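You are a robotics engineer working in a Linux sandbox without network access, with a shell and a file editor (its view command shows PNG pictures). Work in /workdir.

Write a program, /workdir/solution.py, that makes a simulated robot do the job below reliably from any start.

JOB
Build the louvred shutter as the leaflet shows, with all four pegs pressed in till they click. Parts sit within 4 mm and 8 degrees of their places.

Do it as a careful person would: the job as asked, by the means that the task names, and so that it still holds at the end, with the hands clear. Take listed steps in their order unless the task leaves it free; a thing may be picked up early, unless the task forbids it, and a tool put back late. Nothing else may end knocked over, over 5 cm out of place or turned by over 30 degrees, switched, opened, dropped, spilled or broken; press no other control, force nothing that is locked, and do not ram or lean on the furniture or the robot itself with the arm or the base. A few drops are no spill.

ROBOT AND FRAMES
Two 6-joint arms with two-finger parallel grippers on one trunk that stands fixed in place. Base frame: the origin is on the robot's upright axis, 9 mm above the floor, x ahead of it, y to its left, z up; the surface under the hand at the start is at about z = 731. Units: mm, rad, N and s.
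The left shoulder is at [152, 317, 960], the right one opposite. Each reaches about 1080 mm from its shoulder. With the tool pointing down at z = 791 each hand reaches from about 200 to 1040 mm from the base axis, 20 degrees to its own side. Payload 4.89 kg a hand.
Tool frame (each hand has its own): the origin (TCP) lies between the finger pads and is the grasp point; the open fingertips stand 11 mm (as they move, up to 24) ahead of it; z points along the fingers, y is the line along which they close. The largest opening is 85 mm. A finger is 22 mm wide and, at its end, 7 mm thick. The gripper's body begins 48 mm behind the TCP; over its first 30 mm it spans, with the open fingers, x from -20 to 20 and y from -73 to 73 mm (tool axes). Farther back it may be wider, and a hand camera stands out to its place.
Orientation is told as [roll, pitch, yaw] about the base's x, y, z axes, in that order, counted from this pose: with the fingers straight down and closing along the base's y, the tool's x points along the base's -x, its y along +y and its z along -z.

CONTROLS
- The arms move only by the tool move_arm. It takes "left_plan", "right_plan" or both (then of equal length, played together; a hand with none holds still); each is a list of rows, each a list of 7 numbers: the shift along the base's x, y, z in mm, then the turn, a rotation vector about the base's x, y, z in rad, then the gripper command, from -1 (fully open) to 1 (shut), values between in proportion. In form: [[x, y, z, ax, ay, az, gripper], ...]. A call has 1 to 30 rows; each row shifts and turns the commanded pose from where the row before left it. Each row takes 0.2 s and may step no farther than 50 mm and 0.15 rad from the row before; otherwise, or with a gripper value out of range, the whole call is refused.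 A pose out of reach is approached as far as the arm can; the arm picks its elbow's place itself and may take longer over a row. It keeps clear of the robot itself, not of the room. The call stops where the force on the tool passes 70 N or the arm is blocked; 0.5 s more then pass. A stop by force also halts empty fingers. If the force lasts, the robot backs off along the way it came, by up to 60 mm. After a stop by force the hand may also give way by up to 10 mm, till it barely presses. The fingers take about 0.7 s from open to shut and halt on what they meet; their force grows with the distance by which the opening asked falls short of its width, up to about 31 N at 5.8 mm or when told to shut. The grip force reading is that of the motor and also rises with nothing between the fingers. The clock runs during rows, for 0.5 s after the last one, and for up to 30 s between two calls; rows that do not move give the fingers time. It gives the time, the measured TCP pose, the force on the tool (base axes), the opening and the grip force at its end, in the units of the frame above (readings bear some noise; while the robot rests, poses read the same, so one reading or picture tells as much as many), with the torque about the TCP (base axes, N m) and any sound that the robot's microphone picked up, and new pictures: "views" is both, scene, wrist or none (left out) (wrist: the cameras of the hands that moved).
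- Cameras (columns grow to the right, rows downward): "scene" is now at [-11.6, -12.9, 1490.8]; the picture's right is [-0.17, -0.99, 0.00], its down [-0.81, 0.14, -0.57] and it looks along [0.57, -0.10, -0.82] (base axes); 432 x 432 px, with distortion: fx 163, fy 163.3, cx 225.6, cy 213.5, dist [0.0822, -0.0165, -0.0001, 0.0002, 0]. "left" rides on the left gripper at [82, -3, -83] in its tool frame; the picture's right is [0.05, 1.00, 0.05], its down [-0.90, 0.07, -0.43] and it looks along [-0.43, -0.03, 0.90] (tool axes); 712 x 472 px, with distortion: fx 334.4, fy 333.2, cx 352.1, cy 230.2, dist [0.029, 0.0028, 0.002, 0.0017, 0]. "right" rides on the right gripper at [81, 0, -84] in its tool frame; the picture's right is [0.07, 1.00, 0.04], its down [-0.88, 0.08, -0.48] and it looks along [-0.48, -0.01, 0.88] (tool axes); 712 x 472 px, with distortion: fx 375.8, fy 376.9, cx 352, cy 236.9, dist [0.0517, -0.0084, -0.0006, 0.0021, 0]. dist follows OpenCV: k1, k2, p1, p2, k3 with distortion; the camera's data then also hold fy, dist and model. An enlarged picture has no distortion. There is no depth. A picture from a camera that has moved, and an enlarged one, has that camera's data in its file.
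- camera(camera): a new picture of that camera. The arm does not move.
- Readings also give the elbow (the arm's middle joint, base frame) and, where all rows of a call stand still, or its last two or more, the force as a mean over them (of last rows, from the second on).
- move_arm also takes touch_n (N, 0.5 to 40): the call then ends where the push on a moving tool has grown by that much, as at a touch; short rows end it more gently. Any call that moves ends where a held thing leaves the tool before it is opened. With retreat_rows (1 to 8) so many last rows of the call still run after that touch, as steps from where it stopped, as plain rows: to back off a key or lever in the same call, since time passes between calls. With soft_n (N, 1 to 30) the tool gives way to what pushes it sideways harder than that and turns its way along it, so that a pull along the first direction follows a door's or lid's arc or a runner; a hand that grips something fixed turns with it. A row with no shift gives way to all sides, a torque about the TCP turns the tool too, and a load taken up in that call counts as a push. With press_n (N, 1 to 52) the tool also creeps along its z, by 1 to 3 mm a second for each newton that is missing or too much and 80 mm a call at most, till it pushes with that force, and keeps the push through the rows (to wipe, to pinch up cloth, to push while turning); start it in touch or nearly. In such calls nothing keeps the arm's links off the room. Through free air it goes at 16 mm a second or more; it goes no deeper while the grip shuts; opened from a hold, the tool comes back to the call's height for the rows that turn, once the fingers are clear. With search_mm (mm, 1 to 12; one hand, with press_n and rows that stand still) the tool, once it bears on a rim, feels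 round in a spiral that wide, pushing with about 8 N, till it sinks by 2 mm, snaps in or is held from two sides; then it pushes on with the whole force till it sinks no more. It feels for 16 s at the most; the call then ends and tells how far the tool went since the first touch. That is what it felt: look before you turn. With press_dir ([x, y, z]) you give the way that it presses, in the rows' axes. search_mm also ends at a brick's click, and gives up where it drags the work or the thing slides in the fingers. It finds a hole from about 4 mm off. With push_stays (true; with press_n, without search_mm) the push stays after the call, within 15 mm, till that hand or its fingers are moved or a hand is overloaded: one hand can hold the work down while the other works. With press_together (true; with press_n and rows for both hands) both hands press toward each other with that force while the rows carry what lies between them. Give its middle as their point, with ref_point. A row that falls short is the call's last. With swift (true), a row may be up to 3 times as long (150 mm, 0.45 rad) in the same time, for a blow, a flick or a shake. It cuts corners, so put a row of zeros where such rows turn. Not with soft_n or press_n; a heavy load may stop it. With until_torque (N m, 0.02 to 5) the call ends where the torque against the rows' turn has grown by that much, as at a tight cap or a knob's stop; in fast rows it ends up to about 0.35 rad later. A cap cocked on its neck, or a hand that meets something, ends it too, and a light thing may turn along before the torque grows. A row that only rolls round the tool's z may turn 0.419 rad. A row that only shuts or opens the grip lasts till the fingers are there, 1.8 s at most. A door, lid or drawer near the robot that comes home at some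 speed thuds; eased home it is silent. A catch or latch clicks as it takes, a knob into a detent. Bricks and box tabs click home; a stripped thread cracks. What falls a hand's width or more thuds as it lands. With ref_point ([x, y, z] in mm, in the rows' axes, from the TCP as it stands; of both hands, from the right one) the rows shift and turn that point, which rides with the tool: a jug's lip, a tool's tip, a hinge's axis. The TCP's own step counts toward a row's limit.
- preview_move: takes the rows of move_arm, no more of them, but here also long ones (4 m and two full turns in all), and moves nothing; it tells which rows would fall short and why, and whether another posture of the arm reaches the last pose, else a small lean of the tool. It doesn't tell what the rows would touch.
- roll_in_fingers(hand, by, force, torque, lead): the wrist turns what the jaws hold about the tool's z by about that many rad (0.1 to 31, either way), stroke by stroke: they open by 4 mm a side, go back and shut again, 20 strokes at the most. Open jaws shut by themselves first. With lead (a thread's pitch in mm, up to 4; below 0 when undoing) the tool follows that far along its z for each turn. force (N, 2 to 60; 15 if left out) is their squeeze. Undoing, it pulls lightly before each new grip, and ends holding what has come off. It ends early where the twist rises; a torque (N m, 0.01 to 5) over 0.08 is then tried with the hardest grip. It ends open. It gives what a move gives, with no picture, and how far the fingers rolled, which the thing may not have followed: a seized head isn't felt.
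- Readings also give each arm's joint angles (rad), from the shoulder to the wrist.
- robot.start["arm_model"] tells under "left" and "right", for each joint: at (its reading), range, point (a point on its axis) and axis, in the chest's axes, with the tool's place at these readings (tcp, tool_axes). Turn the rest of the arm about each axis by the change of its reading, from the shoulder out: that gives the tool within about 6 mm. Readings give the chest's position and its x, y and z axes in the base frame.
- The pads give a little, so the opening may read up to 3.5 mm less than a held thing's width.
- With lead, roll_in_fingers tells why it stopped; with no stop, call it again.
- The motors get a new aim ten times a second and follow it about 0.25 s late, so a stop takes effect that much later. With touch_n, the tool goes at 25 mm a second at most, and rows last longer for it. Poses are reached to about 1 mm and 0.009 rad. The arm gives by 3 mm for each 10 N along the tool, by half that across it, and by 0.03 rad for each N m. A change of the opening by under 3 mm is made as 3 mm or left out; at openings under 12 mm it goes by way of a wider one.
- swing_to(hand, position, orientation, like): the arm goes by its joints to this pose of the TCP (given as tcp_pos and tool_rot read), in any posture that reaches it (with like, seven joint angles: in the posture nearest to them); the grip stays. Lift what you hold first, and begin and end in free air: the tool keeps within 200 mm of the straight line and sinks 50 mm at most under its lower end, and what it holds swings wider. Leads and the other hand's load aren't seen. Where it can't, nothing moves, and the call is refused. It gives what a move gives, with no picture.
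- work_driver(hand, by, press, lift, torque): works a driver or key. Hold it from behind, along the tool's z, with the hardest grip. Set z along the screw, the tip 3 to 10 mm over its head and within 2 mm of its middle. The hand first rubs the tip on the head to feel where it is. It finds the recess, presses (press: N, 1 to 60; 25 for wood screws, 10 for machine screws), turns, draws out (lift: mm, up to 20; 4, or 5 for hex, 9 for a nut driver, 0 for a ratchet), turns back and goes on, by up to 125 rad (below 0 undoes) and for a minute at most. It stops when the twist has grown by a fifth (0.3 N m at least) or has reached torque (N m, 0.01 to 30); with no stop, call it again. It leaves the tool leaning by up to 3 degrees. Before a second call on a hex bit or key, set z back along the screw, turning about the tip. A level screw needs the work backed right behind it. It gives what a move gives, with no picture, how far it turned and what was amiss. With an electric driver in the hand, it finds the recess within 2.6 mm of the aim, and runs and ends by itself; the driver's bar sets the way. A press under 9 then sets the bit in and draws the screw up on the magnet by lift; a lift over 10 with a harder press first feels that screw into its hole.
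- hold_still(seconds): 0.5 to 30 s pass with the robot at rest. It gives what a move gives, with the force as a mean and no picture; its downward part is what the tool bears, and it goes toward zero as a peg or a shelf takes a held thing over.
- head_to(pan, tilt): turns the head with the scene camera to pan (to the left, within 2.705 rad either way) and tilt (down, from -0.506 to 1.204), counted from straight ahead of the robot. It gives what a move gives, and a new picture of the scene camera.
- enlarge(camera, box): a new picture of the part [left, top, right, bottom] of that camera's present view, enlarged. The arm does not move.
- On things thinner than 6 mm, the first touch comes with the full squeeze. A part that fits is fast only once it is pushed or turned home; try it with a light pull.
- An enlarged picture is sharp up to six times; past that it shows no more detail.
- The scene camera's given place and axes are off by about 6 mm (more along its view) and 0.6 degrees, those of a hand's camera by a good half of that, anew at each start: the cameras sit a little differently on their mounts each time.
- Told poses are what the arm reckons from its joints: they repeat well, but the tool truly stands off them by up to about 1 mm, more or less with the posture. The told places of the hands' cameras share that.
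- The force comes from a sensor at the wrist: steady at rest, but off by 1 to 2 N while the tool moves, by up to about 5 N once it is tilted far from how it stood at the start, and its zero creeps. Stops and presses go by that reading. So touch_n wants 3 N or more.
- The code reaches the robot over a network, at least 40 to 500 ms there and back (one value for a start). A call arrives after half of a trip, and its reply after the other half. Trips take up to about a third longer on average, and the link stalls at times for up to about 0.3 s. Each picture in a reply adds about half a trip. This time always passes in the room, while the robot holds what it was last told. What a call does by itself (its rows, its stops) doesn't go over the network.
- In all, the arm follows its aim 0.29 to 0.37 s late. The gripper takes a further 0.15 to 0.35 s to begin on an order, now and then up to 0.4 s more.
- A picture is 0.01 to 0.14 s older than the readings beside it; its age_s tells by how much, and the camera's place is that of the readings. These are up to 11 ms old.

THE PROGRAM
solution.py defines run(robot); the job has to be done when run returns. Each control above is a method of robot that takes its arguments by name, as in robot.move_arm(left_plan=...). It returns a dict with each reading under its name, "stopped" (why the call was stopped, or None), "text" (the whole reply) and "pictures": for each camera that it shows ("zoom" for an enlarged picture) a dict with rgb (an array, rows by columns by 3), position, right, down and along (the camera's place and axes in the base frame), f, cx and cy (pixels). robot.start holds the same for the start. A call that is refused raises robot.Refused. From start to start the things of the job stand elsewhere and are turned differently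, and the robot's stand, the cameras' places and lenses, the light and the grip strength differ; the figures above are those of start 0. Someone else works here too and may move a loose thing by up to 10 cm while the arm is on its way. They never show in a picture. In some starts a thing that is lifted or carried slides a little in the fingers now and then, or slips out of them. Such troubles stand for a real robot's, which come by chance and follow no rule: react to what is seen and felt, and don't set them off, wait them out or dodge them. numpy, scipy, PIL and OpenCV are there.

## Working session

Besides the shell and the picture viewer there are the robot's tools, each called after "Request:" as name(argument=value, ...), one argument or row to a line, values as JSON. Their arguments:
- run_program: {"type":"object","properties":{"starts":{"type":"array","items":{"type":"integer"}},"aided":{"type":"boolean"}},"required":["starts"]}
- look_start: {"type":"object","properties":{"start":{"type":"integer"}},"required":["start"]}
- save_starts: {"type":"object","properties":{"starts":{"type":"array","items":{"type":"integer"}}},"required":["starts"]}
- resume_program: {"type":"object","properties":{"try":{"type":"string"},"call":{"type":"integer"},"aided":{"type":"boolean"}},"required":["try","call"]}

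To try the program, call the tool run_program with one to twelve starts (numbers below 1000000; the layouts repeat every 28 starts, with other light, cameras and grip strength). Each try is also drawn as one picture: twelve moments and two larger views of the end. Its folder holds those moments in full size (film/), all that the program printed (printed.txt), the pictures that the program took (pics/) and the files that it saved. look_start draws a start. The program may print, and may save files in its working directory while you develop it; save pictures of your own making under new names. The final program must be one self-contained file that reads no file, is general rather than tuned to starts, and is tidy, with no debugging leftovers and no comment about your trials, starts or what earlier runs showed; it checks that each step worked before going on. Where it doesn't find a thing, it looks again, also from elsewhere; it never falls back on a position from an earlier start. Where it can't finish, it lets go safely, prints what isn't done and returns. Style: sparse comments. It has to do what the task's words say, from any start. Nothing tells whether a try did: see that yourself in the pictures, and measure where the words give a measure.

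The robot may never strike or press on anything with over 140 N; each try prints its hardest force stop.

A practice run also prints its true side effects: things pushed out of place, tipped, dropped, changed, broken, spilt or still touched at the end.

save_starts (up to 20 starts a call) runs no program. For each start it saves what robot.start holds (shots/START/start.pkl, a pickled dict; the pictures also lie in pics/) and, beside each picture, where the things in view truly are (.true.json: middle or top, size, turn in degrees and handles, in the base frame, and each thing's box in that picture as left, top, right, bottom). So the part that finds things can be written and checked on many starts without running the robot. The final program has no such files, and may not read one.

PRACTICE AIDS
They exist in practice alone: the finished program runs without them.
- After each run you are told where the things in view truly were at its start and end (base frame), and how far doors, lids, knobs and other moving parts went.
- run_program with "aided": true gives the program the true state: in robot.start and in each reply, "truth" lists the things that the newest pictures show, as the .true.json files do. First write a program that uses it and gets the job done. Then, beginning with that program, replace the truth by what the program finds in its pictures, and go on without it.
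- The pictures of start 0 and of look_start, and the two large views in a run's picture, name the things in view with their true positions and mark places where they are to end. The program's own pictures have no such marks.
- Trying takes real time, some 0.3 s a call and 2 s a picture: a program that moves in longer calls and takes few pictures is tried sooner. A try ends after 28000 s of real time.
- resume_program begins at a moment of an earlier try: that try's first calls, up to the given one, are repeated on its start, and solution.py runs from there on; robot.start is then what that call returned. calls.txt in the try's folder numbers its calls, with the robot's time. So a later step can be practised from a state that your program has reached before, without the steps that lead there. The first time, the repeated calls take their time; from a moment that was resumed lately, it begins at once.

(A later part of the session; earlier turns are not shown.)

View /workdir/v/a.png

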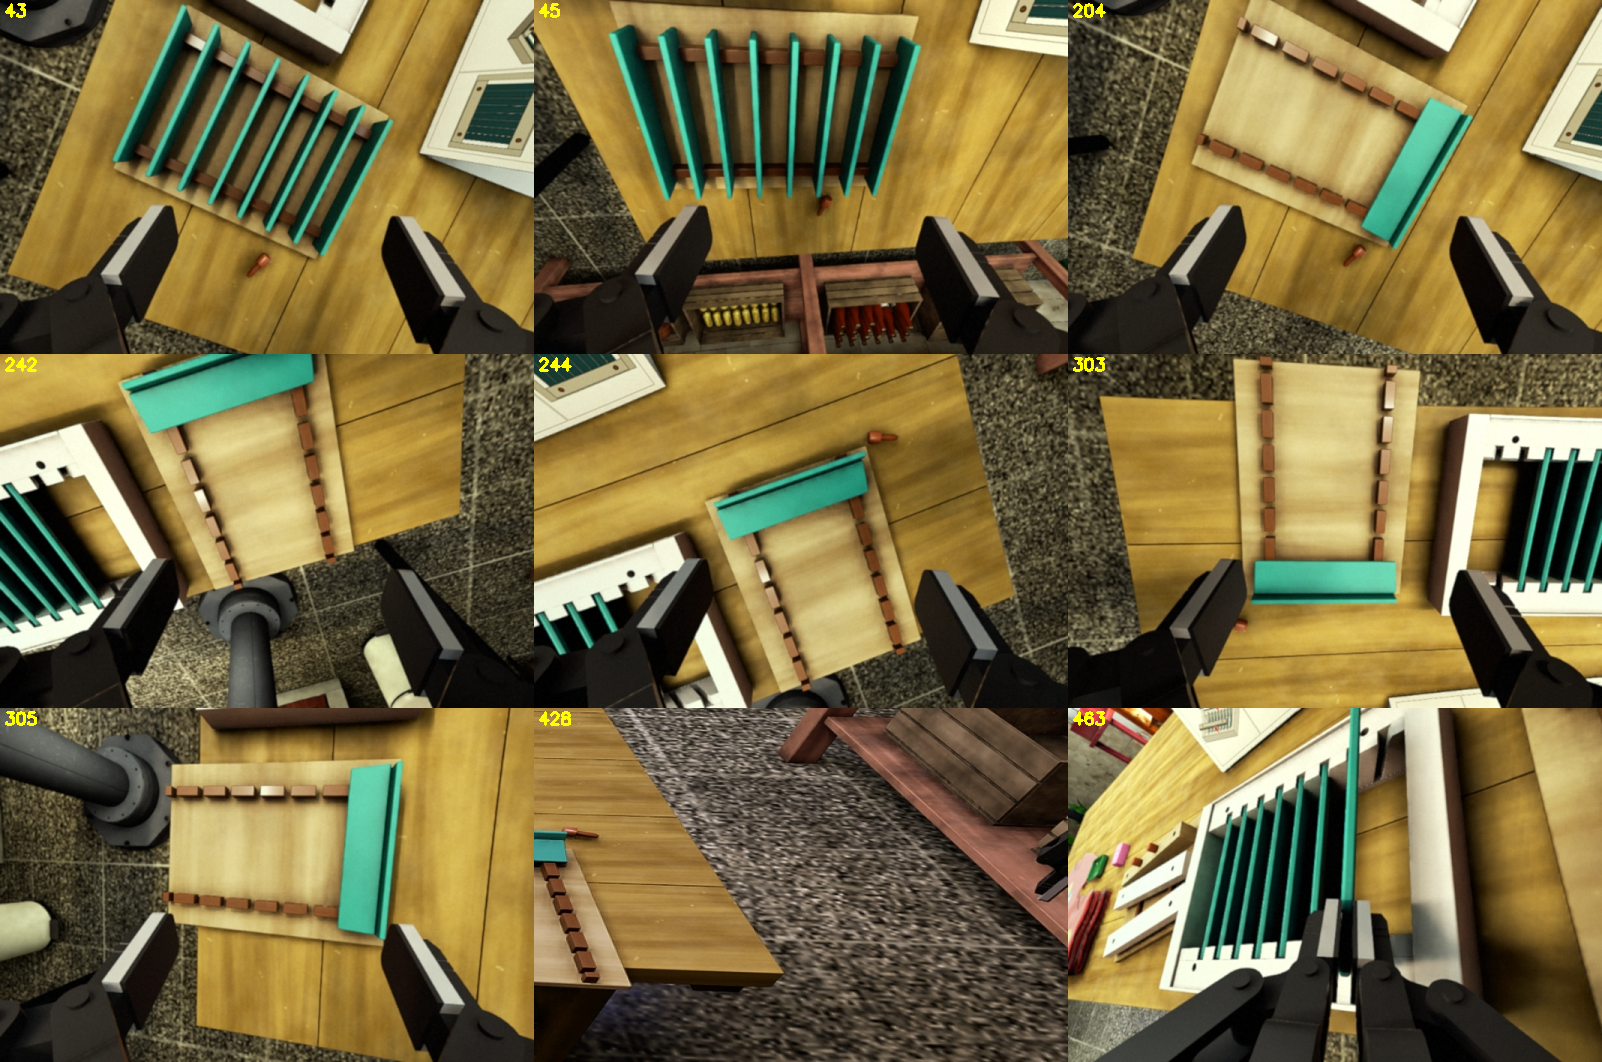

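```bash
cd /workdir && cmp solution.py final_v12.py && echo same && ls && cat dev/debug.py && wc -l src/*.py
```

```text
same
__pycache__
build.sh
dev
dump.py
final_v10.py
final_v11.py
final_v12.py
final_v7.py
final_v9.py
pics
runs
sheet.py
shots
solution.py
src
src_v1
src_v10
src_v11
src_v12
src_v2
src_v3
src_v4
src_v5
src_v6
src_v7
src_v8
src_v9
start0
v


import time as _time, pickle as _pickle, traceback as _tb, sys as _sys
np.set_printoptions(precision=1,suppress=True,linewidth=220)
_f=open('log.txt','w'); _t0=_time.time(); _S=dict(n=0,clock=0,job=None,pic=0,truth=None,depth=0)
def LOG(*a): print(f"[{_S['n']} {_S['clock']:.0f}s r{_time.time()-_t0:.0f}]",*a,file=_f,flush=True)
_NAMES={id(v):k for k,v in list(globals().items()) if isinstance(v,(Solid,Turned))}
def _pose(T): return f"{at(T)} r{np.degrees(Rotation.from_matrix(T[:3,:3]).as_rotvec())}"
class _Spy:
    def __init__(s,r): s._r=r; s.start=r.start; s.Refused=r.Refused
    def __getattr__(s,name):
        f=getattr(s._r,name)
        def call(**k):
            rep=f(**k); _S['n']+=1; _S['clock']=rep.get('clock',_S['clock'])
            if 'truth' in rep and rep.get('pictures'): _S['truth']=rep['truth']
            odd=[l for l in rep['text'].split('\n') if not l.startswith(('clock','left','right','chest','head','stopped'))] if name=='move_arm' else []
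            if rep.get('stopped') or odd:
                h='left' if 'left_plan' in k else 'right'
                LOG('  !',h,(rep.get('stopped') or '').replace('the force on the tool changed by as much as was asked; the commanded pose now lies on the row\'s line, as far along as the tool got','touch')[:200],odd or '','F',rep.get(h+'_contact_force'),'op',rep.get(h+'_opening'))
            return rep
        return call
_fit=fit
_WHO=set(Job.__dict__)|set(Scout.__dict__)
def fit(views,shape,pose,spread,reach=6,others=()):
    P,sup=_fit(views,shape,pose,spread,reach,others); who=_sys._getframe(1).f_code.co_name
    if who in _WHO and not who.startswith(('spot_','refine_')): _note(who,views,shape,pose,P,sup,others); _S['sup']=sup; _S['P0']=pose
    return P,sup
_best=best_fit
def best_fit(views,shape,poses,spread,reach,others=(),*a):
    poses=list(poses); P,sup=_best(views,shape,poses,spread,reach,others,*a); who=_sys._getframe(1).f_code.co_name
    if P is not None and who in _WHO and who!='spot_slats': _note(who,views,shape,poses[0],P,sup,others)
    return P,sup
_range=range_peg
def range_peg(views,pose,others):
    P,sup=_range(views,pose,others); _note('confirm_peg',views,PEG,pose,P,sup,others); return P,sup
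def _pack(v): return dict(v.__dict__,image=cv2.imencode('.jpg',v.image.astype(np.uint8),[1,97,cv2.IMWRITE_JPEG_SAMPLING_FACTOR,0x111111])[1].tobytes(),blinds=[(b.pose,b.half) for b in v.blinds])
def _note(who,views,shape,pose,P,sup,others):
    nm=_NAMES.get(id(shape),'WORK'); tr=''
    c=[t for t in _S['truth'] or [] if t['name'].endswith(nm.lower())]
    if c: tr='true '+str(min((place(inv(P),np.array(t['centre'])) for t in c),key=length))
    if who in('calibrate','spot_frame','find_leaflet','find_board') and sup>.5: return
    LOG('  fit',who,nm,f'{sup:.2f}','d',_pose(inv(pose)@P),tr); j=_S['job']
    _pickle.dump(dict(who=who,shape=nm,views=[_pack(v) for v in views],pose=pose,P=P,sup=sup,others=[(b.pose,b.half) for b in others],truth=_S['truth'],table=j.table,
        parts=[(_NAMES[id(p.shape)],p.pose) for p in j.parts()],built=[(_NAMES[id(p.shape)],p.pose) for p in j.built],hands=[(h.pose,h.opening,h.hold if h.load else None) for h in j.hands]),open(f"f{_S['n']:03d}_{who}.pkl",'wb'))
def _wrap(cls,name,after):
    f=getattr(cls,name,None)
    if not f: return
    def g(self,*a,**k):
        try: r=f(self,*a,**k)
        except (Setback,_S['Refused']) as e:
            if not getattr(e,'told',0): LOG('SETBACK' if not isinstance(e,OutOfSight) else 'unseen',name,e); e.told=1
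            raise
        t=after(self,r,*a,**k)
        if t is not None: LOG(name,t)
        return r
    setattr(cls,name,g)
def _feel(h,r,T,*a,**k):
    j=_S['job']; return f"left {at(T)-at(h.pose)} F{h.force}"+(f" load {at(inv(j.frame.pose)@h.pose@h.hold)}" if h.load else '')
def _tilt(T): return f'tilt {np.degrees(np.arccos(-T[2,2])):.0f} cam {T[:3,0]}'
_wrap(Hand,'feel',_feel)
_wrap(Hand,'play',lambda h,r,*a,**k:f"PRESS {at(h.pose)} F{h.force} op {h.opening} "+str({q:r[q] for q in r if not q.startswith(('left','right','chest','head','text','truth','pictures','clock'))}) if 'press_n' in k else None)
_wrap(Hand,'jaws',lambda h,r,o:f'{h.name} {o:.0f} -> {h.opening} at {at(h.pose)} {_tilt(h.pose)}')
_wrap(Bench,'__init__',lambda j,r,*a:_S.update(job=j))
_wrap(Job,'survey',lambda j,r:f"{_pose(j.frame.pose)} loose {[_NAMES[id(p.shape)][:2] for p in j.loose]} {[_NAMES[id(k)] for k in j.fixtures]}")
_wrap(Job,'find',lambda j,r,sh:f"{_NAMES[id(sh)]} missing {j.missing(sh)} "+' '.join(str(at(p.pose).round().astype(int)) for p in j.of_kind(sh)))
_wrap(Job,'plan_pick',lambda j,r,kind,seats:f"{r[0].name} {at(r[1].pose)} grasp {r[2]} {at(kind.grasps[r[2]])} w{kind.widths[r[2]]} {_tilt(r[1].pose@kind.grasps[r[2]])}")
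_wrap(Job,'plan_handover',lambda j,r,*a:f"{_pose(r[0])} {r[1:]}")
_wrap(Job,'fill',lambda j,r:f"DONE {len(j.built)}")
_wrap(Job,'haul',lambda j,r,p,m:f"{_NAMES[id(p.shape)]} {m} -> {j.hauled[p]}")
def _stray(j,r,views,shape,near):
    P=r if r is not None else shift(j.above(near,0)); _note('stray',views,shape,shift(j.above(near,0)),P,_fit(views,shape,P,np.full(6,1e-3),1.2,j.boxes())[1],j.boxes()); return 'none' if r is None else _pose(r)
_wrap(Job,'stray',_stray)
for _n in('travel','grip','peer','pick','bring','regroup','withdraw'): _wrap(Job,_n,lambda *a,**k:None)
_run=run
def run(robot):
    _S['Refused']=robot.Refused
    try: _run(_Spy(robot))
    except Exception: LOG(_tb.format_exc()); print('EXC',_tb.format_exc()[-150:])
    LOG('end')
def _refine(j,r,hand,views,pose,play,wobble):
    if play>1: _note('check_hold',views,hand.load,pose,hand.pose@r[0],r[1],j.boxes())
_wrap(Job,'refine_hold',_refine)
def _board(j,r,views,shape,near,*a):
    if not r: return f'{_NAMES[id(shape)]} NOT FOUND'
_wrap(Job,'find_board',_board)
_wrap(Job,'push_on',lambda j,r,*a:'')
_wrap(Job,'drag',lambda j,r,k,p:f"{r} to {at(p.pose)}")
_way0=Bench.way_to
def _way(j,hand,target):
    r=_way0(j,hand,target)
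    if r[0]<-12 and _sys._getframe(1).f_code.co_name=='travel':
        LOG('NOWAY',hand.name,r[0],hand.linkage.posture(hand.pose).round(2).tolist(),hand.linkage.posture(target).round(2).tolist(),[f.name for f in _tb.extract_stack()[-12:] if f.name!='g'])
        _pickle.dump(dict(hand=hand.name,target=target,table=j.table,parts=[(_NAMES[id(p.shape)],p.pose) for p in j.parts()],hands=[(h.pose,h.opening,h.asked,h.linkage.outmost) for h in j.hands]),open(f"w{_S['n']:03d}.pkl",'wb'))
    return r
Bench.way_to=_way
   157 src/10_geometry.py
   126 src/20_kinematics.py
    53 src/30_views.py
   174 src/40_shapes.py
   311 src/50_seeing.py
    90 src/55_grasps.py
   139 src/60_robot.py
   135 src/70_bench.py
   311 src/75_scout.py
   586 src/80_job.py
  2082 total
```

```bash
cd /workdir && cat src/80_job.py
```

```text
# ---------------------------------------------------------------------- job

def bare_rail(views, seat):
    """How well the frame's own holes show under a strip's seat."""
    return fit(views, LAID_STRIP, seat @ shift(-12 * Z), ON_RAIL, 1.5)[1]


class Job(Scout):
    def effort(self, hand, poses, ways, opening, boxes):
        """The cost of working at each pose and leaving it by its way; infinite where that can't be done."""
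        stages = np.array([shift(share * ways) @ poses for share in (0, 0.15, 0.4, 1)])
        reach = hand.linkage.spare_reach(stages).min(0)
        gap = np.where(reach > 0, 60.0, 0.0)
        for stage in stages:
            free = gap > 0
            if free.any():
                gap[free] = np.minimum(gap[free], hand.gap(stage[free], opening, boxes))
        return np.where(gap > 0, 4 * (1 + poses[..., 2, 2]) + 1 / (abs(gap) + 1) + 15 / (abs(reach) + 8), np.inf)

    def taking(self, hand, kind, part):
        """The cost of picking a part up, by flip and grasp. It is higher where the fingers have little play."""
        poses = part.pose @ kind.flips[:, None] @ kind.grasps
        costs = np.full(poses.shape[:2], np.inf)
        for width in set(kind.widths):
            some = np.tile(kind.widths == width, (len(poses), 1))
            for play, surcharge in ((4, 8), (8, 2), (14, 0)):
                efforts = self.effort(hand, poses[some], upward(poses[some]), width + play, self.obstacles(part))
                costs[some] = np.minimum(costs[some], efforts + surcharge)
                some[some] = np.isfinite(efforts)
        for grip in self.grips:
            near, alike = length(at(poses) - at(grip)) / 30, length(poses[..., :3, 2] - grip[:3, 2]) / 0.2
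            costs += np.exp(-near ** 2) * (3 + 8 * np.exp(-alike ** 2))
        return costs + kind.costs

    def homing(self, hand, kind, seat, grasps):
        """For each grasp: the least cost of bringing the part to a seat, and where to let go, in the seat's axes."""
        goals = (shift(np.outer(kind.shorts, Z))[:, None] @ kind.flips).reshape(-1, 4, 4)
        seat = self.frame.pose @ seat
        costs = self.effort(hand, seat @ goals[:, None] @ grasps, kind.way_out(seat, goals[:, None]), kind.width + 7, self.obstacles())
        costs = self.varied(costs + 1.5 * goals[:, 2, 3:] / kind.shorts.max())
        return costs.min(0), goals[costs.argmin(0)]

    def reaches(self, hand, kind, seat):
        return np.isfinite(self.homing(hand, kind, seat, kind.grasps[kind.widths == kind.width][::3])[0]).any()

    def prospects(self, hand, kind, seat):
        """For each grasp: the cost of going on to a seat, by way of the other hand if need be."""
        marks, fitting = place(inv(kind.grasps), kind.marks), kind.widths == kind.width
        blind = ~(hand.camera.frames(marks, kind.width) & (marks[..., 0] > -30)).any(1)
        crowding = length(place(kind.grasps, -60 * Z)[:, :2]) < 45
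        costs = HANDOVER * (1 if self.reaches(self.other(hand), kind, seat) else 2) + 4.0 * crowding + 7 * fitting
        costs[fitting] = np.minimum(self.homing(hand, kind, seat, kind.grasps[fitting])[0], costs[fitting])
        return costs + 3 * blind

    def in_the_way(self, part):
        return self.over_frame(at(part.pose)) or part.pose[2, 3] > self.table + 40

    def plan_pick(self, kind, seats):
        """Shares the parts among the open seats, and gives hand, part and grasp for the first."""
        parts = self.of_kind(kind.shape)
        if not parts:
            raise Setback(f"no {kind.name} was found")
        taking = self.varied(np.array([[self.taking(hand, kind, part) for part in parts] for hand in self.hands]))
        onward = np.array([[self.prospects(hand, kind, seat) for seat in seats[:len(parts)]] for hand in self.hands])
        table = np.minimum((onward[:, :, None] + taking.min(2)[:, None]).min((0, 3)), 100)
        table[0] = np.where(table[0] < 100, table[0] - [200 * self.in_the_way(part) for part in parts], 1000)
        p = linear_sum_assignment(table)[1][0]
        costs = taking[:, p] + onward[:, :1]
        h, flip, grasp = np.unravel_index(costs.argmin(), costs.shape)
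        if np.isinf(costs.min()):
            self.free_up(kind, parts[p])
            raise Setback(f"no {kind.name} can be gripped")
        parts[p].pose = parts[p].pose @ kind.flips[flip]
        return self.hands[h], parts[p], grasp

    def close_views(self, camera, shape, pose):
        return [camera.zoom(at(pose), 45) if shape is PEG else camera.look()]

    def roomy_opening(self, hand, poses, width, plays, boxes):
        """The widest opening that leaves about as much room outside the fingers as between them."""
        roomy = (play for play in plays if hand.gap(poses, min(width + play + min(play, 6), WIDEST), boxes).min() > 0)
        return min(width + next(roomy, plays[-1]), WIDEST)

    def grip(self, hand, target, width, way, boxes):
        hand.asked = self.roomy_opening(hand, shift(np.outer((0, 0.1, 0.3, 0.6), way)) @ target, width, (18, 12, 8, 6, 4), boxes)
        hand.way_out = way
        for aside in np.outer((0, 0.3, -0.3), min(hand.asked - width, 8) * Y):
            hand.line(shift(0.55 * way) @ target @ shift(aside), 10, 3)
            if hand.feel(target @ shift(aside), 5) < (1.8 if width == STRIPS.width else 3.5) or not hand.touched:
                break
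        else:
            raise Setback("the fingers met something")
        if hand.touched:
            hand.line(shift(Z) @ hand.pose)
        hand.jaws(0)
        if not -3.5 < hand.opening - width < 2 + width / 30:  # a rolled grasp spans the part's diagonal
            hand.jaws(max(width, hand.opening) + 6)
            raise Setback("the grip missed")

    def close_in(self, hand, part, grasp, width):
        """Brings the hand near a part and finds just how that lies."""
        shape, boxes, others = part.shape, self.obstacles(part), self.boxes(part)
        stand_off = shift(upward(part.pose @ grasp)) @ part.pose @ grasp
        opening = self.roomy_opening(hand, stand_off[None], width, (WIDEST, 30, 10), boxes)
        beside = shift(10 * Z) @ stand_off @ shift(np.outer((-40, 40), Y))
        costs = self.effort(hand, beside, 0 * Z, opening, boxes)
        views = []
        for pose in [beside[costs.argmin()]] * int(np.isfinite(costs.min())) + [stand_off]:
            self.go(hand, pose, opening)
            views += self.close_views(hand.camera, shape, part.pose)
        guesses = [part.pose, *(part.pose @ shift(k * end) for k in (9, 18, 27) for end in shape.ends)]
        lies_flat = shape is SLAT and abs(part.pose[2, 0]) > 0.999
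        spread = sliding(shape, part.pose[2, :3], 3, 0.1 if lies_flat else 0.6)
        pose, support = max((best_fit(views, shape, guesses, spread, reach, others, 0.6) for reach in (5, 2)), key=lambda pair: pair[1])
        if support < 0.6 and len(views) > 1 and shape is not PEG:
            free = best_fit(views, shape, shift(4 * Z) @ guesses, (5, 5, 5, 0.1, 0.1, 0.1), 9)
            pose, support = free if free[1] > 0.62 else (pose, support)
        if support < 0.4 - 0.04 * min(self.setbacks, 3):
            raise Setback("the part is not where it was")
        part.pose = pose

    def pick(self, kind, seats):
        for _ in range(2):
            hand, part, g = self.plan_pick(kind, seats)
            planned = place(part.pose, kind.shape.hull)
            self.close_in(hand, part, kind.grasps[g], kind.widths[g])
            if abs(place(part.pose, kind.shape.hull) - planned)[:, 2].max() < 5:
                break
        target = part.pose @ kind.grasps[g]
        self.grips.append(target)
        self.grip(hand, target, kind.widths[g], upward(target), self.obstacles(part))
        hand.take(part, kind.widths[g])
        self.loose.remove(part)
        hand.back_out()
        return hand

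    def haul(self, part, move):
        """Slides the frame or a board over the table by one of its rails."""
        for hand in self.laden():
            self.park(hand)
        free = [hand for hand in self.hands if not hand.load]
        if part is self.frame:
            self.view_frame(hands=free)
        elif not self.find_board([self.peer(self.above(at(part.pose), 50), 300, hands=free).look()], part.shape, at(part.pose)):
            raise Setback("the board is not where it was")
        grasps, costs, (width, *_) = map(np.concatenate, zip(*HANDLES[part.shape]))
        poses = part.pose @ grasps
        boxes = [box for box in self.obstacles() if 2 * box.half[:2].min() != width]
        costs = costs + [sum(self.effort(hand, shift(k * move) @ poses, 60 * Z, width + 12, boxes * (1 - k)) for k in (0, 1))
                         for hand in free]
        if np.isinf(costs.min()):
            raise Setback("no rail can be gripped")
        h, k = np.unravel_index(costs.argmin(), costs.shape)
        hand = free[h]
        self.go(hand, shift(60 * Z) @ poses[k], width + 18)
        self.grip(hand, poses[k], width, 60 * Z, boxes)
        start = at(hand.pose)
        hand.feel(shift(move) @ hand.pose, 20)
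        move = (at(hand.pose) - start) * (1, 1, 0)
        part.pose, self.hauled[part] = shift(move) @ part.pose, self.hauled.get(part, 0) + move
        hand.jaws(width + 12)
        hand.back_out()

    def budge(self, part, toward=None):
        """Hauls a thing a little way: toward the nearer shoulder, if no other way is given. Tells whether it did."""
        if toward is None:
            toward = min((hand.linkage.shoulder - at(part.pose) for hand in self.hands), key=length)
        moves = turn(Z, (0, 0.3, -0.3, 0.6, -0.6, 0.9, -0.9))[:, :3, :3] @ unit(toward * (1, 1, 0)) * 40
        rims = place(shift(moves) @ part.pose, part.shape.hull)
        free = clearance(rims, np.zeros(rims.shape[1]), self.boxes(part, *self.loose, *self.built)) > 3
        free &= length(self.hauled.get(part, 0) + moves) < 125
        if free.any():
            self.haul(part, moves[free.argmax()])
        return free.any()

    def fingertips_on(self, spots, move, boxes):
        """The hand and pose that best bring the shut fingertips down on one of some spots, to go on by a move."""
        poses = (spots[:, None, None] @ headings(0, 15)[:, None] @ PRESSES).reshape(-1, 4, 4)
        costs = self.varied(np.array([sum(self.effort(hand, shift(k * move) @ poses, 40 * Z, 0, boxes) for k in (0, 1)) / 2
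                                      + 0.1 * abs(hand.linkage.posture(poses)[:, 5]) + length(at(hand.pose) - at(spots[0])) / 5000
                                      for hand in self.hands]))
        h, k = np.unravel_index(costs.argmin(), costs.shape)
        return (self.hands[h], poses[k]) if np.isfinite(costs.min()) else (None, None)

    def drag(self, kind, part):
        """Draws a part that can't be gripped to where it can, with the fingertips on its top. Tells whether it did."""
        start, boxes, body = part.pose, self.obstacles(part), part.boxes()[-1]
        hull, lengthwise = place(start, kind.shape.hull), start[:3, :3] @ np.subtract(*kind.marks)
        moves = DRAGS @ turn(Z, -heading(lengthwise))[:3, :3]
        room = clearance(hull + (np.linspace(0, 1, 8)[:, None, None] * moves)[:, :, None], np.zeros(len(hull)), boxes)
        free = (room.min(0) > min(room[0, 0], 0) - 2.5) & [self.inland(at(start) + move) > 0 for move in moves]
        top = at(body.pose) + Z / (abs(body.pose[2, :3]) / body.half).max()
        spots = flat_pose(top + np.outer((0, 0.2, -0.2), lengthwise * (kind is not PEGS)), heading(lengthwise))
        for most, move in itertools.product((14, 30), moves[free]):
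            part.pose = shift(move) @ start
            if min(self.taking(hand, kind, part).min() for hand in self.hands) < most:
                hand, pose = self.fingertips_on(spots, move, boxes)
                if hand:
                    self.go(hand, shift(35 * Z) @ pose, 0)
                    hand.way_out = 50 * Z
                    hand.feel(shift(-15 * Z) @ pose)
                    hand.line(shift(move + 5 * unit(move)) @ hand.pose, 5, press_n=6, press_dir=[0, 0, -1])
                    return True
        part.pose = start
        return False

    def free_up(self, kind, part):
        """Moves a part that can't be gripped, or else the frame or board that it lies on or beside."""
        racked = kind is SLATS and abs(part.pose[2, 2]) > 0.9 and part.pose[2, 3] > self.table + 25
        if not racked and self.drag(kind, part):
            return
        things = [thing for thing in self.parts() if thing.shape in HANDLES]
        apart = np.array([(abs(place(inv(thing.pose), at(part.pose))) - thing.shape.hull.max(0))[:2].max() for thing in things])
        for k in np.argsort(self.varied(apart + 40)):
            if apart[k] < 120 and self.budge(things[k], at(things[k].pose) - at(part.pose) if apart[k] > 0 else None):
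                return

    def refine_hold(self, hand, views, pose, play, wobble):
        """Gives the hold that the hand's own views show near a pose, and its support."""
        spread = sliding(hand.load, hand.hold[1, :3], play, wobble)
        found = [fit(views, hand.load, pose, spread, reach, self.boxes()) for reach in (1.2, 4)]
        holds = [(inv(hand.pose) @ pose, support) for pose, support in found]
        return max((pair for pair in holds if hand.could_hold(pair[0])), key=lambda pair: pair[1], default=(inv(hand.pose) @ pose, 0))

    def measure_hold(self, hand, views):
        """Finds how the part sits in the fingers, from the views of this hand and the other."""
        shape, others = hand.load, self.boxes()
        spread = sliding(shape, hand.hold[1, :3], 8, 1.5)
        found = best_fit(views, shape, hand.pose @ SLIDES @ hand.squared(hand.hold), spread, 7, others)
        slid = [found[0] @ shift(k * end) for k in (15, 30, 45) for end in shape.ends if found[1] < 0.6]
        pose, support = ranked(views, shape, [found, *(fit(views, shape, pose, spread, 7, others) for pose in slid)], others)[0]
        if support < 0.3:
            raise OutOfSight("the part does not show in the fingers")
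        hand.hold = self.refine_hold(hand, views[:1], hand.pose @ hand.squared(inv(hand.pose) @ pose), 0.6, 0.3)[0]

    def check_hold(self, hand, least):
        """Looks at the held part, and has the other hand look too if it seems to have slid."""
        shape, thought = hand.load, hand.pose @ hand.hold
        views = self.close_views(hand.camera, shape, thought)
        hold, support = self.refine_hold(hand, views, thought, 1.5, 0.6)
        if support > least and length(place(hold, shape.hull) - place(hand.hold, shape.hull)).max() < 3:
            hand.hold = hold
            return views
        witness, closing = self.other(hand), hand.pose[:3, 1]
        sight = closing * np.sign(closing[:2] @ (at(thought) - witness.linkage.shoulder)[:2]) - 0.7 * Z
        try:
            second = self.close_views(self.peer(at(thought), 300, sight, hands=[witness]), shape, thought)
        except OutOfSight:
            second = [self.scene.zoom(at(thought), 150)]
< truncated lines 250-295 >
...[g], way, giver.blinds())
        taker.take(Part(kind.shape, giver.pose @ giver.hold), kind.widths[g])
        taker.way_out, giver.way_out = None, -60 * giver.pose[:3, 2]
        giver.release(10)
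        giver.back_out()
        return taker

    def lay_down(self, hand, seats):
        """Lays a badly held peg on a bare board and picks again. Gives the hand that then has it, or None."""
        for board in self.fixtures.keys() & (RACK, TRAY):
            spot = self.above(at(self.fixtures[board].pose), 18.5)
            lying = shift(spot) @ headings(0, 20, 100, heading(hand.linkage.shoulder - spot)) @ turn(Y, np.pi / 2)
            poses = (lying[:, None] @ PEGS.flips @ inv(hand.hold)).reshape(-1, 4, 4)
            costs = self.effort(hand, poses, 60 * Z, hand.width + 10, self.obstacles())
            if np.isfinite(costs.min()) and all(length(at(part.pose) - spot) > 55 for part in self.loose):
                self.go(hand, shift(40 * Z) @ poses[costs.argmin()])
                hand.way_out = 60 * Z
                hand.feel(poses[costs.argmin()])
                self.loose.append(Part(PEG, hand.pose @ hand.hold))
                hand.release(10)
                hand.back_out()
                return self.pick(PEGS, seats)
        return None

    def ease_in(self, hand, seat, goal, end, brink, bite, aside):
        """Leads a part that barely fits between two stops in by one end, sets that to its stop and lowers the other."""
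        flip = shift(-at(goal)) @ goal @ inv(hand.hold)

        def leaning(lead, along, short):
            return seat @ shift(along * lead + aside + short * Z) @ turn(np.cross(Z, lead), bite / length(end)) @ flip

        def merit(lead):
            return min(hand.linkage.spare_reach(leaning(lead, -3, brink)), 5) + lead @ flip[:3, 0]

        lead = max((unit(end), -unit(end)), key=merit)
        hand.line(leaning(lead, -3, brink + bite + 5), 10)
        level = seat @ shift(0.5 * lead + aside + max(brink - bite - 1, goal[2, 3]) * Z) @ flip
        return hand.feel(leaning(lead, -3, brink), 5) < 4 and hand.feel(leaning(lead, 1.2, brink), 6) < 3 and hand.feel(level, 8) < 4

    def lower(self, hand, seat, goal, force):
        """Gives the distance from its seat at which the held part stopped."""
        return hand.feel(seat @ goal @ inv(hand.hold), force) + goal[2, 3]

    def insert_slat(self, hand, frame, seat, goal):
        seat = frame @ seat @ shift(-0.7 * X)  # a seated slat leans on one wall of its slot
        if not self.ease_in(hand, seat, goal, 88 * Y, 44.5, 6, 0 * X) or self.lower(hand, seat, goal, 10) > 34:
            return False
        with contextlib.suppress(OutOfSight):
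            self.check_hold(hand, 0.35)
        return self.setbacks > 2 or place(inv(seat) @ hand.pose @ hand.hold, (-88 * Y, 88 * Y))[:, 2].max() < 38

    def insert_strip(self, hand, frame, seat, goal):
        inward = -np.sign(seat[1, 3]) * Y
        return self.ease_in(hand, frame @ seat, goal, 135 * X, 4.5, 4.5, 2 * inward) and self.lower(hand, frame @ seat, goal, 10) < 7

    def insert_peg(self, hand, frame, seat, goal):
        """Feels with the peg's tip for the strip's hole, and draws the strip against the rail's lip, where the holes line up."""
        strip = min((part for part in self.built if part.shape is STRIP), key=lambda part: length(at(part.pose) - at(seat)))
        hole, views = seat[0, 3] * X, self.close_views(hand.camera, PEG, hand.pose @ hand.hold)
        seen, support = fit(views, STRIP, frame @ strip.pose, sliding(STRIP, Z, 1), 2.5, self.boxes(strip) + hand.carried())
        frame = shift(place(seen, hole) - place(frame @ strip.pose, hole)) @ frame if support > 0.3 else frame
        clear, entered = shift(np.outer((28, 17), Z) - at(goal)) @ goal
        for probe in PROBES:
            upper = frame @ shift(place(strip.pose, hole) + Z + probe)
            hand.line(upper @ clear @ inv(hand.hold), 10)
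            if self.lower(hand, upper, entered, 4) < 21:
                break
            hand.line(upper @ clear @ inv(hand.hold), 10)
        else:
            return False
        start, to_lip = at(hand.pose), (at(seat) - place(strip.pose, hole)) * (1, 1, 0) + 2 * np.sign(seat[1, 3]) * Y
        hand.feel(shift(frame[:3, :3] @ (to_lip + self.dither())) @ hand.pose)
        return self.lower(hand, shift((at(hand.pose) - start) * (1, 1, 0) - 2 * Z) @ upper, goal, 5) < 20

    def regrip(self, hand, kind, seats):
        """A peg that is handed over goes from head to stem or from stem to head; where that won't do, it is laid down."""
        if kind is not PEGS:
            lay = False
        elif hand.width == kind.width:
            lay = self.reaches(hand, kind, seats[0])
        else:
            lay = hand.width == PEG_LENGTH or not self.reaches(self.other(hand), kind, seats[0])
        return (lay and self.lay_down(hand, seats)) or self.hand_over(hand, kind, seats[0])

    def bring(self, kind, seats):
        again = bool(self.laden())
        hand = self.laden()[0] if again else self.pick(kind, seats)
        for passes in range(4):
            if hand.width == kind.width:
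                self.check_hold(hand, 1 if again and not passes else 0.55)
                (cost,), (goal,) = self.homing(hand, kind, seats[0], inv(hand.hold)[None])
                if np.isfinite(cost):
                    break
            if passes == 3:
                if min(length(at(self.frame.pose @ seats[0]) - other.linkage.shoulder) for other in self.hands) > 750:
                    self.budge(self.frame)
                raise Setback(f"the {kind.name}'s place is out of reach")
            hand = self.regrip(hand, kind, seats)
        if kind is PEGS and self.setbacks:
            self.recheck_strip(at(seats[0]))
        beside = -0.5 * at(seats[0]) * Y * (kind is STRIPS)  # a strip right above its rail would hide it
        self.go(hand, self.frame.pose @ seats[0] @ shift(beside + kind.hover * Z - at(goal)) @ goal @ inv(hand.hold) @ shift(-20 * Z))
        views = self.check_hold(hand, 0.55 - 0.05 * min(self.setbacks, 3))
        frame = self.check_frame([hand.camera.look()] if kind is PEGS else views) @ shift(self.dither())
        hand.way_out = kind.way_out(frame @ seats[0], goal)
        if not {SLATS: self.insert_slat, STRIPS: self.insert_strip, PEGS: self.insert_peg}[kind](hand, frame, seats[0], goal):
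            raise Setback(f"the {kind.name} did not go in")
        hand.release(7)
        hand.back_out()

    def sitting(self, kind, seat):
        """The pose, in the frame's axes, of the part that a look shows in a seat or part way in, or None.

        One that lies askew there counts as loose.
        """
        if kind is SLATS:
            views, frame = self.view_frame(0.8 * seat[0, 3], 255, 0.25 * X - Z)
            shape, offsets, spread = SLAT, np.outer(range(0, 33, 8), Z), (0.5, FIXED, 4, 0.05, 0.01, 0.005)
        elif kind is STRIPS:
            views, frame = self.view_frame()
            shape, offsets, spread = LAID_STRIP, grid((0, -6, 6), (0, -6, 6), (0,)), ON_RAIL
        else:
            frame = self.view_frame()[1]
            views = self.close_views(self.peer(place(frame @ seat, 15 * Z), 220, (0.6, 0, -1)), PEG, frame @ seat)
            shape, offsets, spread = PEG, np.outer(range(0, 19, 3), Z), (1.5, 1.5, 4, 0.05, 0.05, FIXED)
        alike = [Box(frame @ box.pose, box.half + 3) for part in self.built if part.shape is shape for box in part.boxes()]
        pose, support = best_fit(views, shape, frame @ seat @ shift(offsets), spread, 4, self.boxes() + alike, 0.85)
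        if support < 0.55 or (kind is STRIPS and support < bare_rail(views, frame @ seat)):
            return None
        off = kind.offsets(frame @ seat, pose)
        if length(off[:, :3 if kind is STRIPS else 2]).max() < (6 if kind is PEGS else 3.5):
            return inv(frame) @ pose
        if fit(views, kind.shape, pose, spread, 2, self.boxes())[1] > 0.5:
            self.loose.append(Part(kind.shape, pose))
        return None

    def push_on(self, slat, seat):
        """Pushes a slat that sticks in its slot on, near its higher end."""
        off = SLATS.offsets(seat, slat)[:, 2]
        top = place(self.frame.pose @ slat, SLATS.marks[off.argmax()] * (1, 0.3, 1)) + Z
        move = -off.max() * (self.frame.pose @ seat)[:3, 2]
        hand, pose = self.fingertips_on(shift([top]), move, self.obstacles())
        if hand:
            self.go(hand, shift(35 * Z) @ pose, 0)
            hand.way_out = 50 * Z
            hand.feel(pose)
            hand.feel(shift(move) @ pose, 6)

    def press(self, peg):
        """Pushes a peg that stands in its hole home with the shut fingertips."""
        top = place(self.frame.pose, np.r_[place(peg, 15 * Z)[:2], PEGS.seats[0, 2, 3] + PEG_LENGTH / 2])
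        hand, pose = self.fingertips_on(shift([top]), 0 * Z, self.obstacles())
        if not hand:
            raise Setback("the peg's head is out of reach")
        self.go(hand, shift(35 * Z) @ pose, 0)
        hand.way_out, hand.clicked = 40 * Z, False
        if hand.feel(shift(-3 * Z) @ pose) > 24 or not hand.touched:
            raise Setback("the peg's head is not where it should be")
        for force in (16, 22, 28, 35, 43, 52):  # by degrees, or the hand slams down when the peg gives
            if not hand.clicked:
                hand.play(hand.pose[None], 14, press_n=force, press_dir=[0, 0, -1])
        hand.line(shift(20 * Z) @ hand.pose, 5)
        if not hand.clicked and (self.setbacks < 2 or hand.feel(shift(-3 * Z) @ pose) > 5):
            raise Setback("the peg did not click")
        hand.back_out()

    def regroup(self):
        for hand in self.hands:
            if not hand.load and hand.asked == 0 and hand.opening > 1:
                hand.jaws(hand.opening + 8)
            hand.back_out()
        try:
            self.view_frame()
        except Setback:
            pose, support = self.spot_frame(self.overview())
            if support > 0.35:
                self.frame.pose = flat_pose(self.above(at(pose), 0), heading(pose[:3, 0] * (pose[:3, 0] @ self.frame.pose[:3, 0])))
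            self.view_frame()

    def recheck_slats(self):
        """Makes sure that no slat has left its slot."""
        (view,), frame = self.view_frame()
        for slat in list(self.built):
            points = place(frame @ slat.pose, np.outer(range(-60, 61, 5), Y))
            points = points[view.sees(points)]
            if len(points) > 10 and teal(view.sample(view.project(points))).mean() < 0.2:
                self.built.remove(slat)

    def recheck_strip(self, hole):
        """Notes how the strip over a hole lies now. It may have swung about its one peg or, with none, have left its place."""
        seat, pivot = STRIPS.seats[int(hole[1] > 0)], shift(hole * (-1, 1, 1))
        strip, *pegs = [part for part in self.built if abs(part.pose[1, 3] - hole[1]) < 30]
        views, frame = self.view_frame(hole[0] / 2)
        guesses = [strip.pose, *(pivot @ turn(Z, np.linspace(-0.1, 0.1, 9)) @ inv(pivot) @ seat), *(seat @ shift((-6 * Y, 6 * Y)))]
        pose, support = best_fit(views, LAID_STRIP, frame @ guesses, ON_RAIL, 4, self.boxes(strip), 0.85)
        if support > max(0.6, bare_rail(views, frame @ seat) - 0.08) and (abs(STRIPS.offsets(frame @ seat, pose)) < (3.5, 20, 3)).all():
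            strip.pose = inv(frame) @ pose
        elif not pegs and not self.laden():
            self.built.remove(strip)
            raise Setback("the strip has left its place")

    def next_seats(self):
        kind = next(kind for kind in KINDS if self.open_seats(kind))
        return kind, self.open_seats(kind)

    def take_stock(self):
        """Looks at how things stand after a setback. Gives the pose of a part that already is in the next seat, or None."""
        self.regroup()
        if self.laden():
            return None
        kind, (seat, *_) = self.next_seats()
        self.forget(kind.shape)
        pose = self.sitting(kind, seat)
        if pose is not None and self.setbacks % 2 == 0 and kind.offsets(seat, pose)[:, 2].max() > 8:
            self.loose.append(Part(kind.shape, self.frame.pose @ pose))
            return None
        return pose

    def fill(self):
        """Gets a part into the next open seat."""
        if len(self.built) == len(SLATS.seats) and not self.setbacks:
            self.recheck_slats()
        pose = self.take_stock() if self.setbacks else None
        kind, seats = self.next_seats()
        if pose is None:
            if kind is PEGS and not self.laden():
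                self.recheck_strip(at(seats[0]))
            if len(seats) == len(kind.seats) and not self.setbacks:
                self.forget(kind.shape)
            if not self.laden() and self.missing(kind.shape) > 0:
                self.find(kind.shape)
            self.bring(kind, seats)
            pose = self.sitting(kind, seats[0])
        if pose is None:
            raise Setback(f"the {kind.name} does not sit in its place")
        if kind is SLATS and kind.offsets(seats[0], pose)[:, 2].max() > 3.5:
            self.push_on(pose, seats[0])
            raise Setback("the slat sticks in its slot")
        if kind is PEGS:
            self.press(pose)
        self.built.append(Part(kind.shape, pose if kind is STRIPS else seats[0]))
        self.grips = []

    def persist(self, step, *args):
        for self.setbacks in range(12):
            try:
                return step(*args)
            except (Setback, self.robot.Refused, np.linalg.LinAlgError) as setback:
                reason = str(setback)
                print(f"Setback: {reason}.")
        raise GiveUp(reason)

    def withdraw(self):
        """Sets down whatever is still held and takes the hands away."""
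        for hand in self.hands:
            hand.back_out()
            if hand.load:
                top = hand.pose
                hand.feel(shift((self.table - hand.pose[2, 3]) * Z) @ top)
                hand.way_out = at(top) - at(hand.pose)
                hand.release(10)
                hand.back_out()
        for hand in self.hands:
            self.park(hand)

    def put_back(self):
        for part, moved in self.hauled.items():
            if length(moved) > 10:
                self.regroup()
                self.haul(part, -moved)

    def assemble(self):
        self.persist(self.survey)
        for _ in range(20):
            if any(map(self.open_seats, KINDS)):
                self.persist(self.fill)
        self.persist(self.put_back)


def run(robot):
    job = Job(robot)
    try:
        job.assemble()
    except GiveUp as reason:
        print(f"Stopped: {reason}.")
    for kind in KINDS:
        if job.open_seats(kind):
            print(f"Not done: {len(job.open_seats(kind))} of the {len(kind.seats)} {kind.name}s.")
    try:
        job.persist(job.withdraw)
    except GiveUp as reason:
        print(f"The hands are not clear: {reason}.")
```

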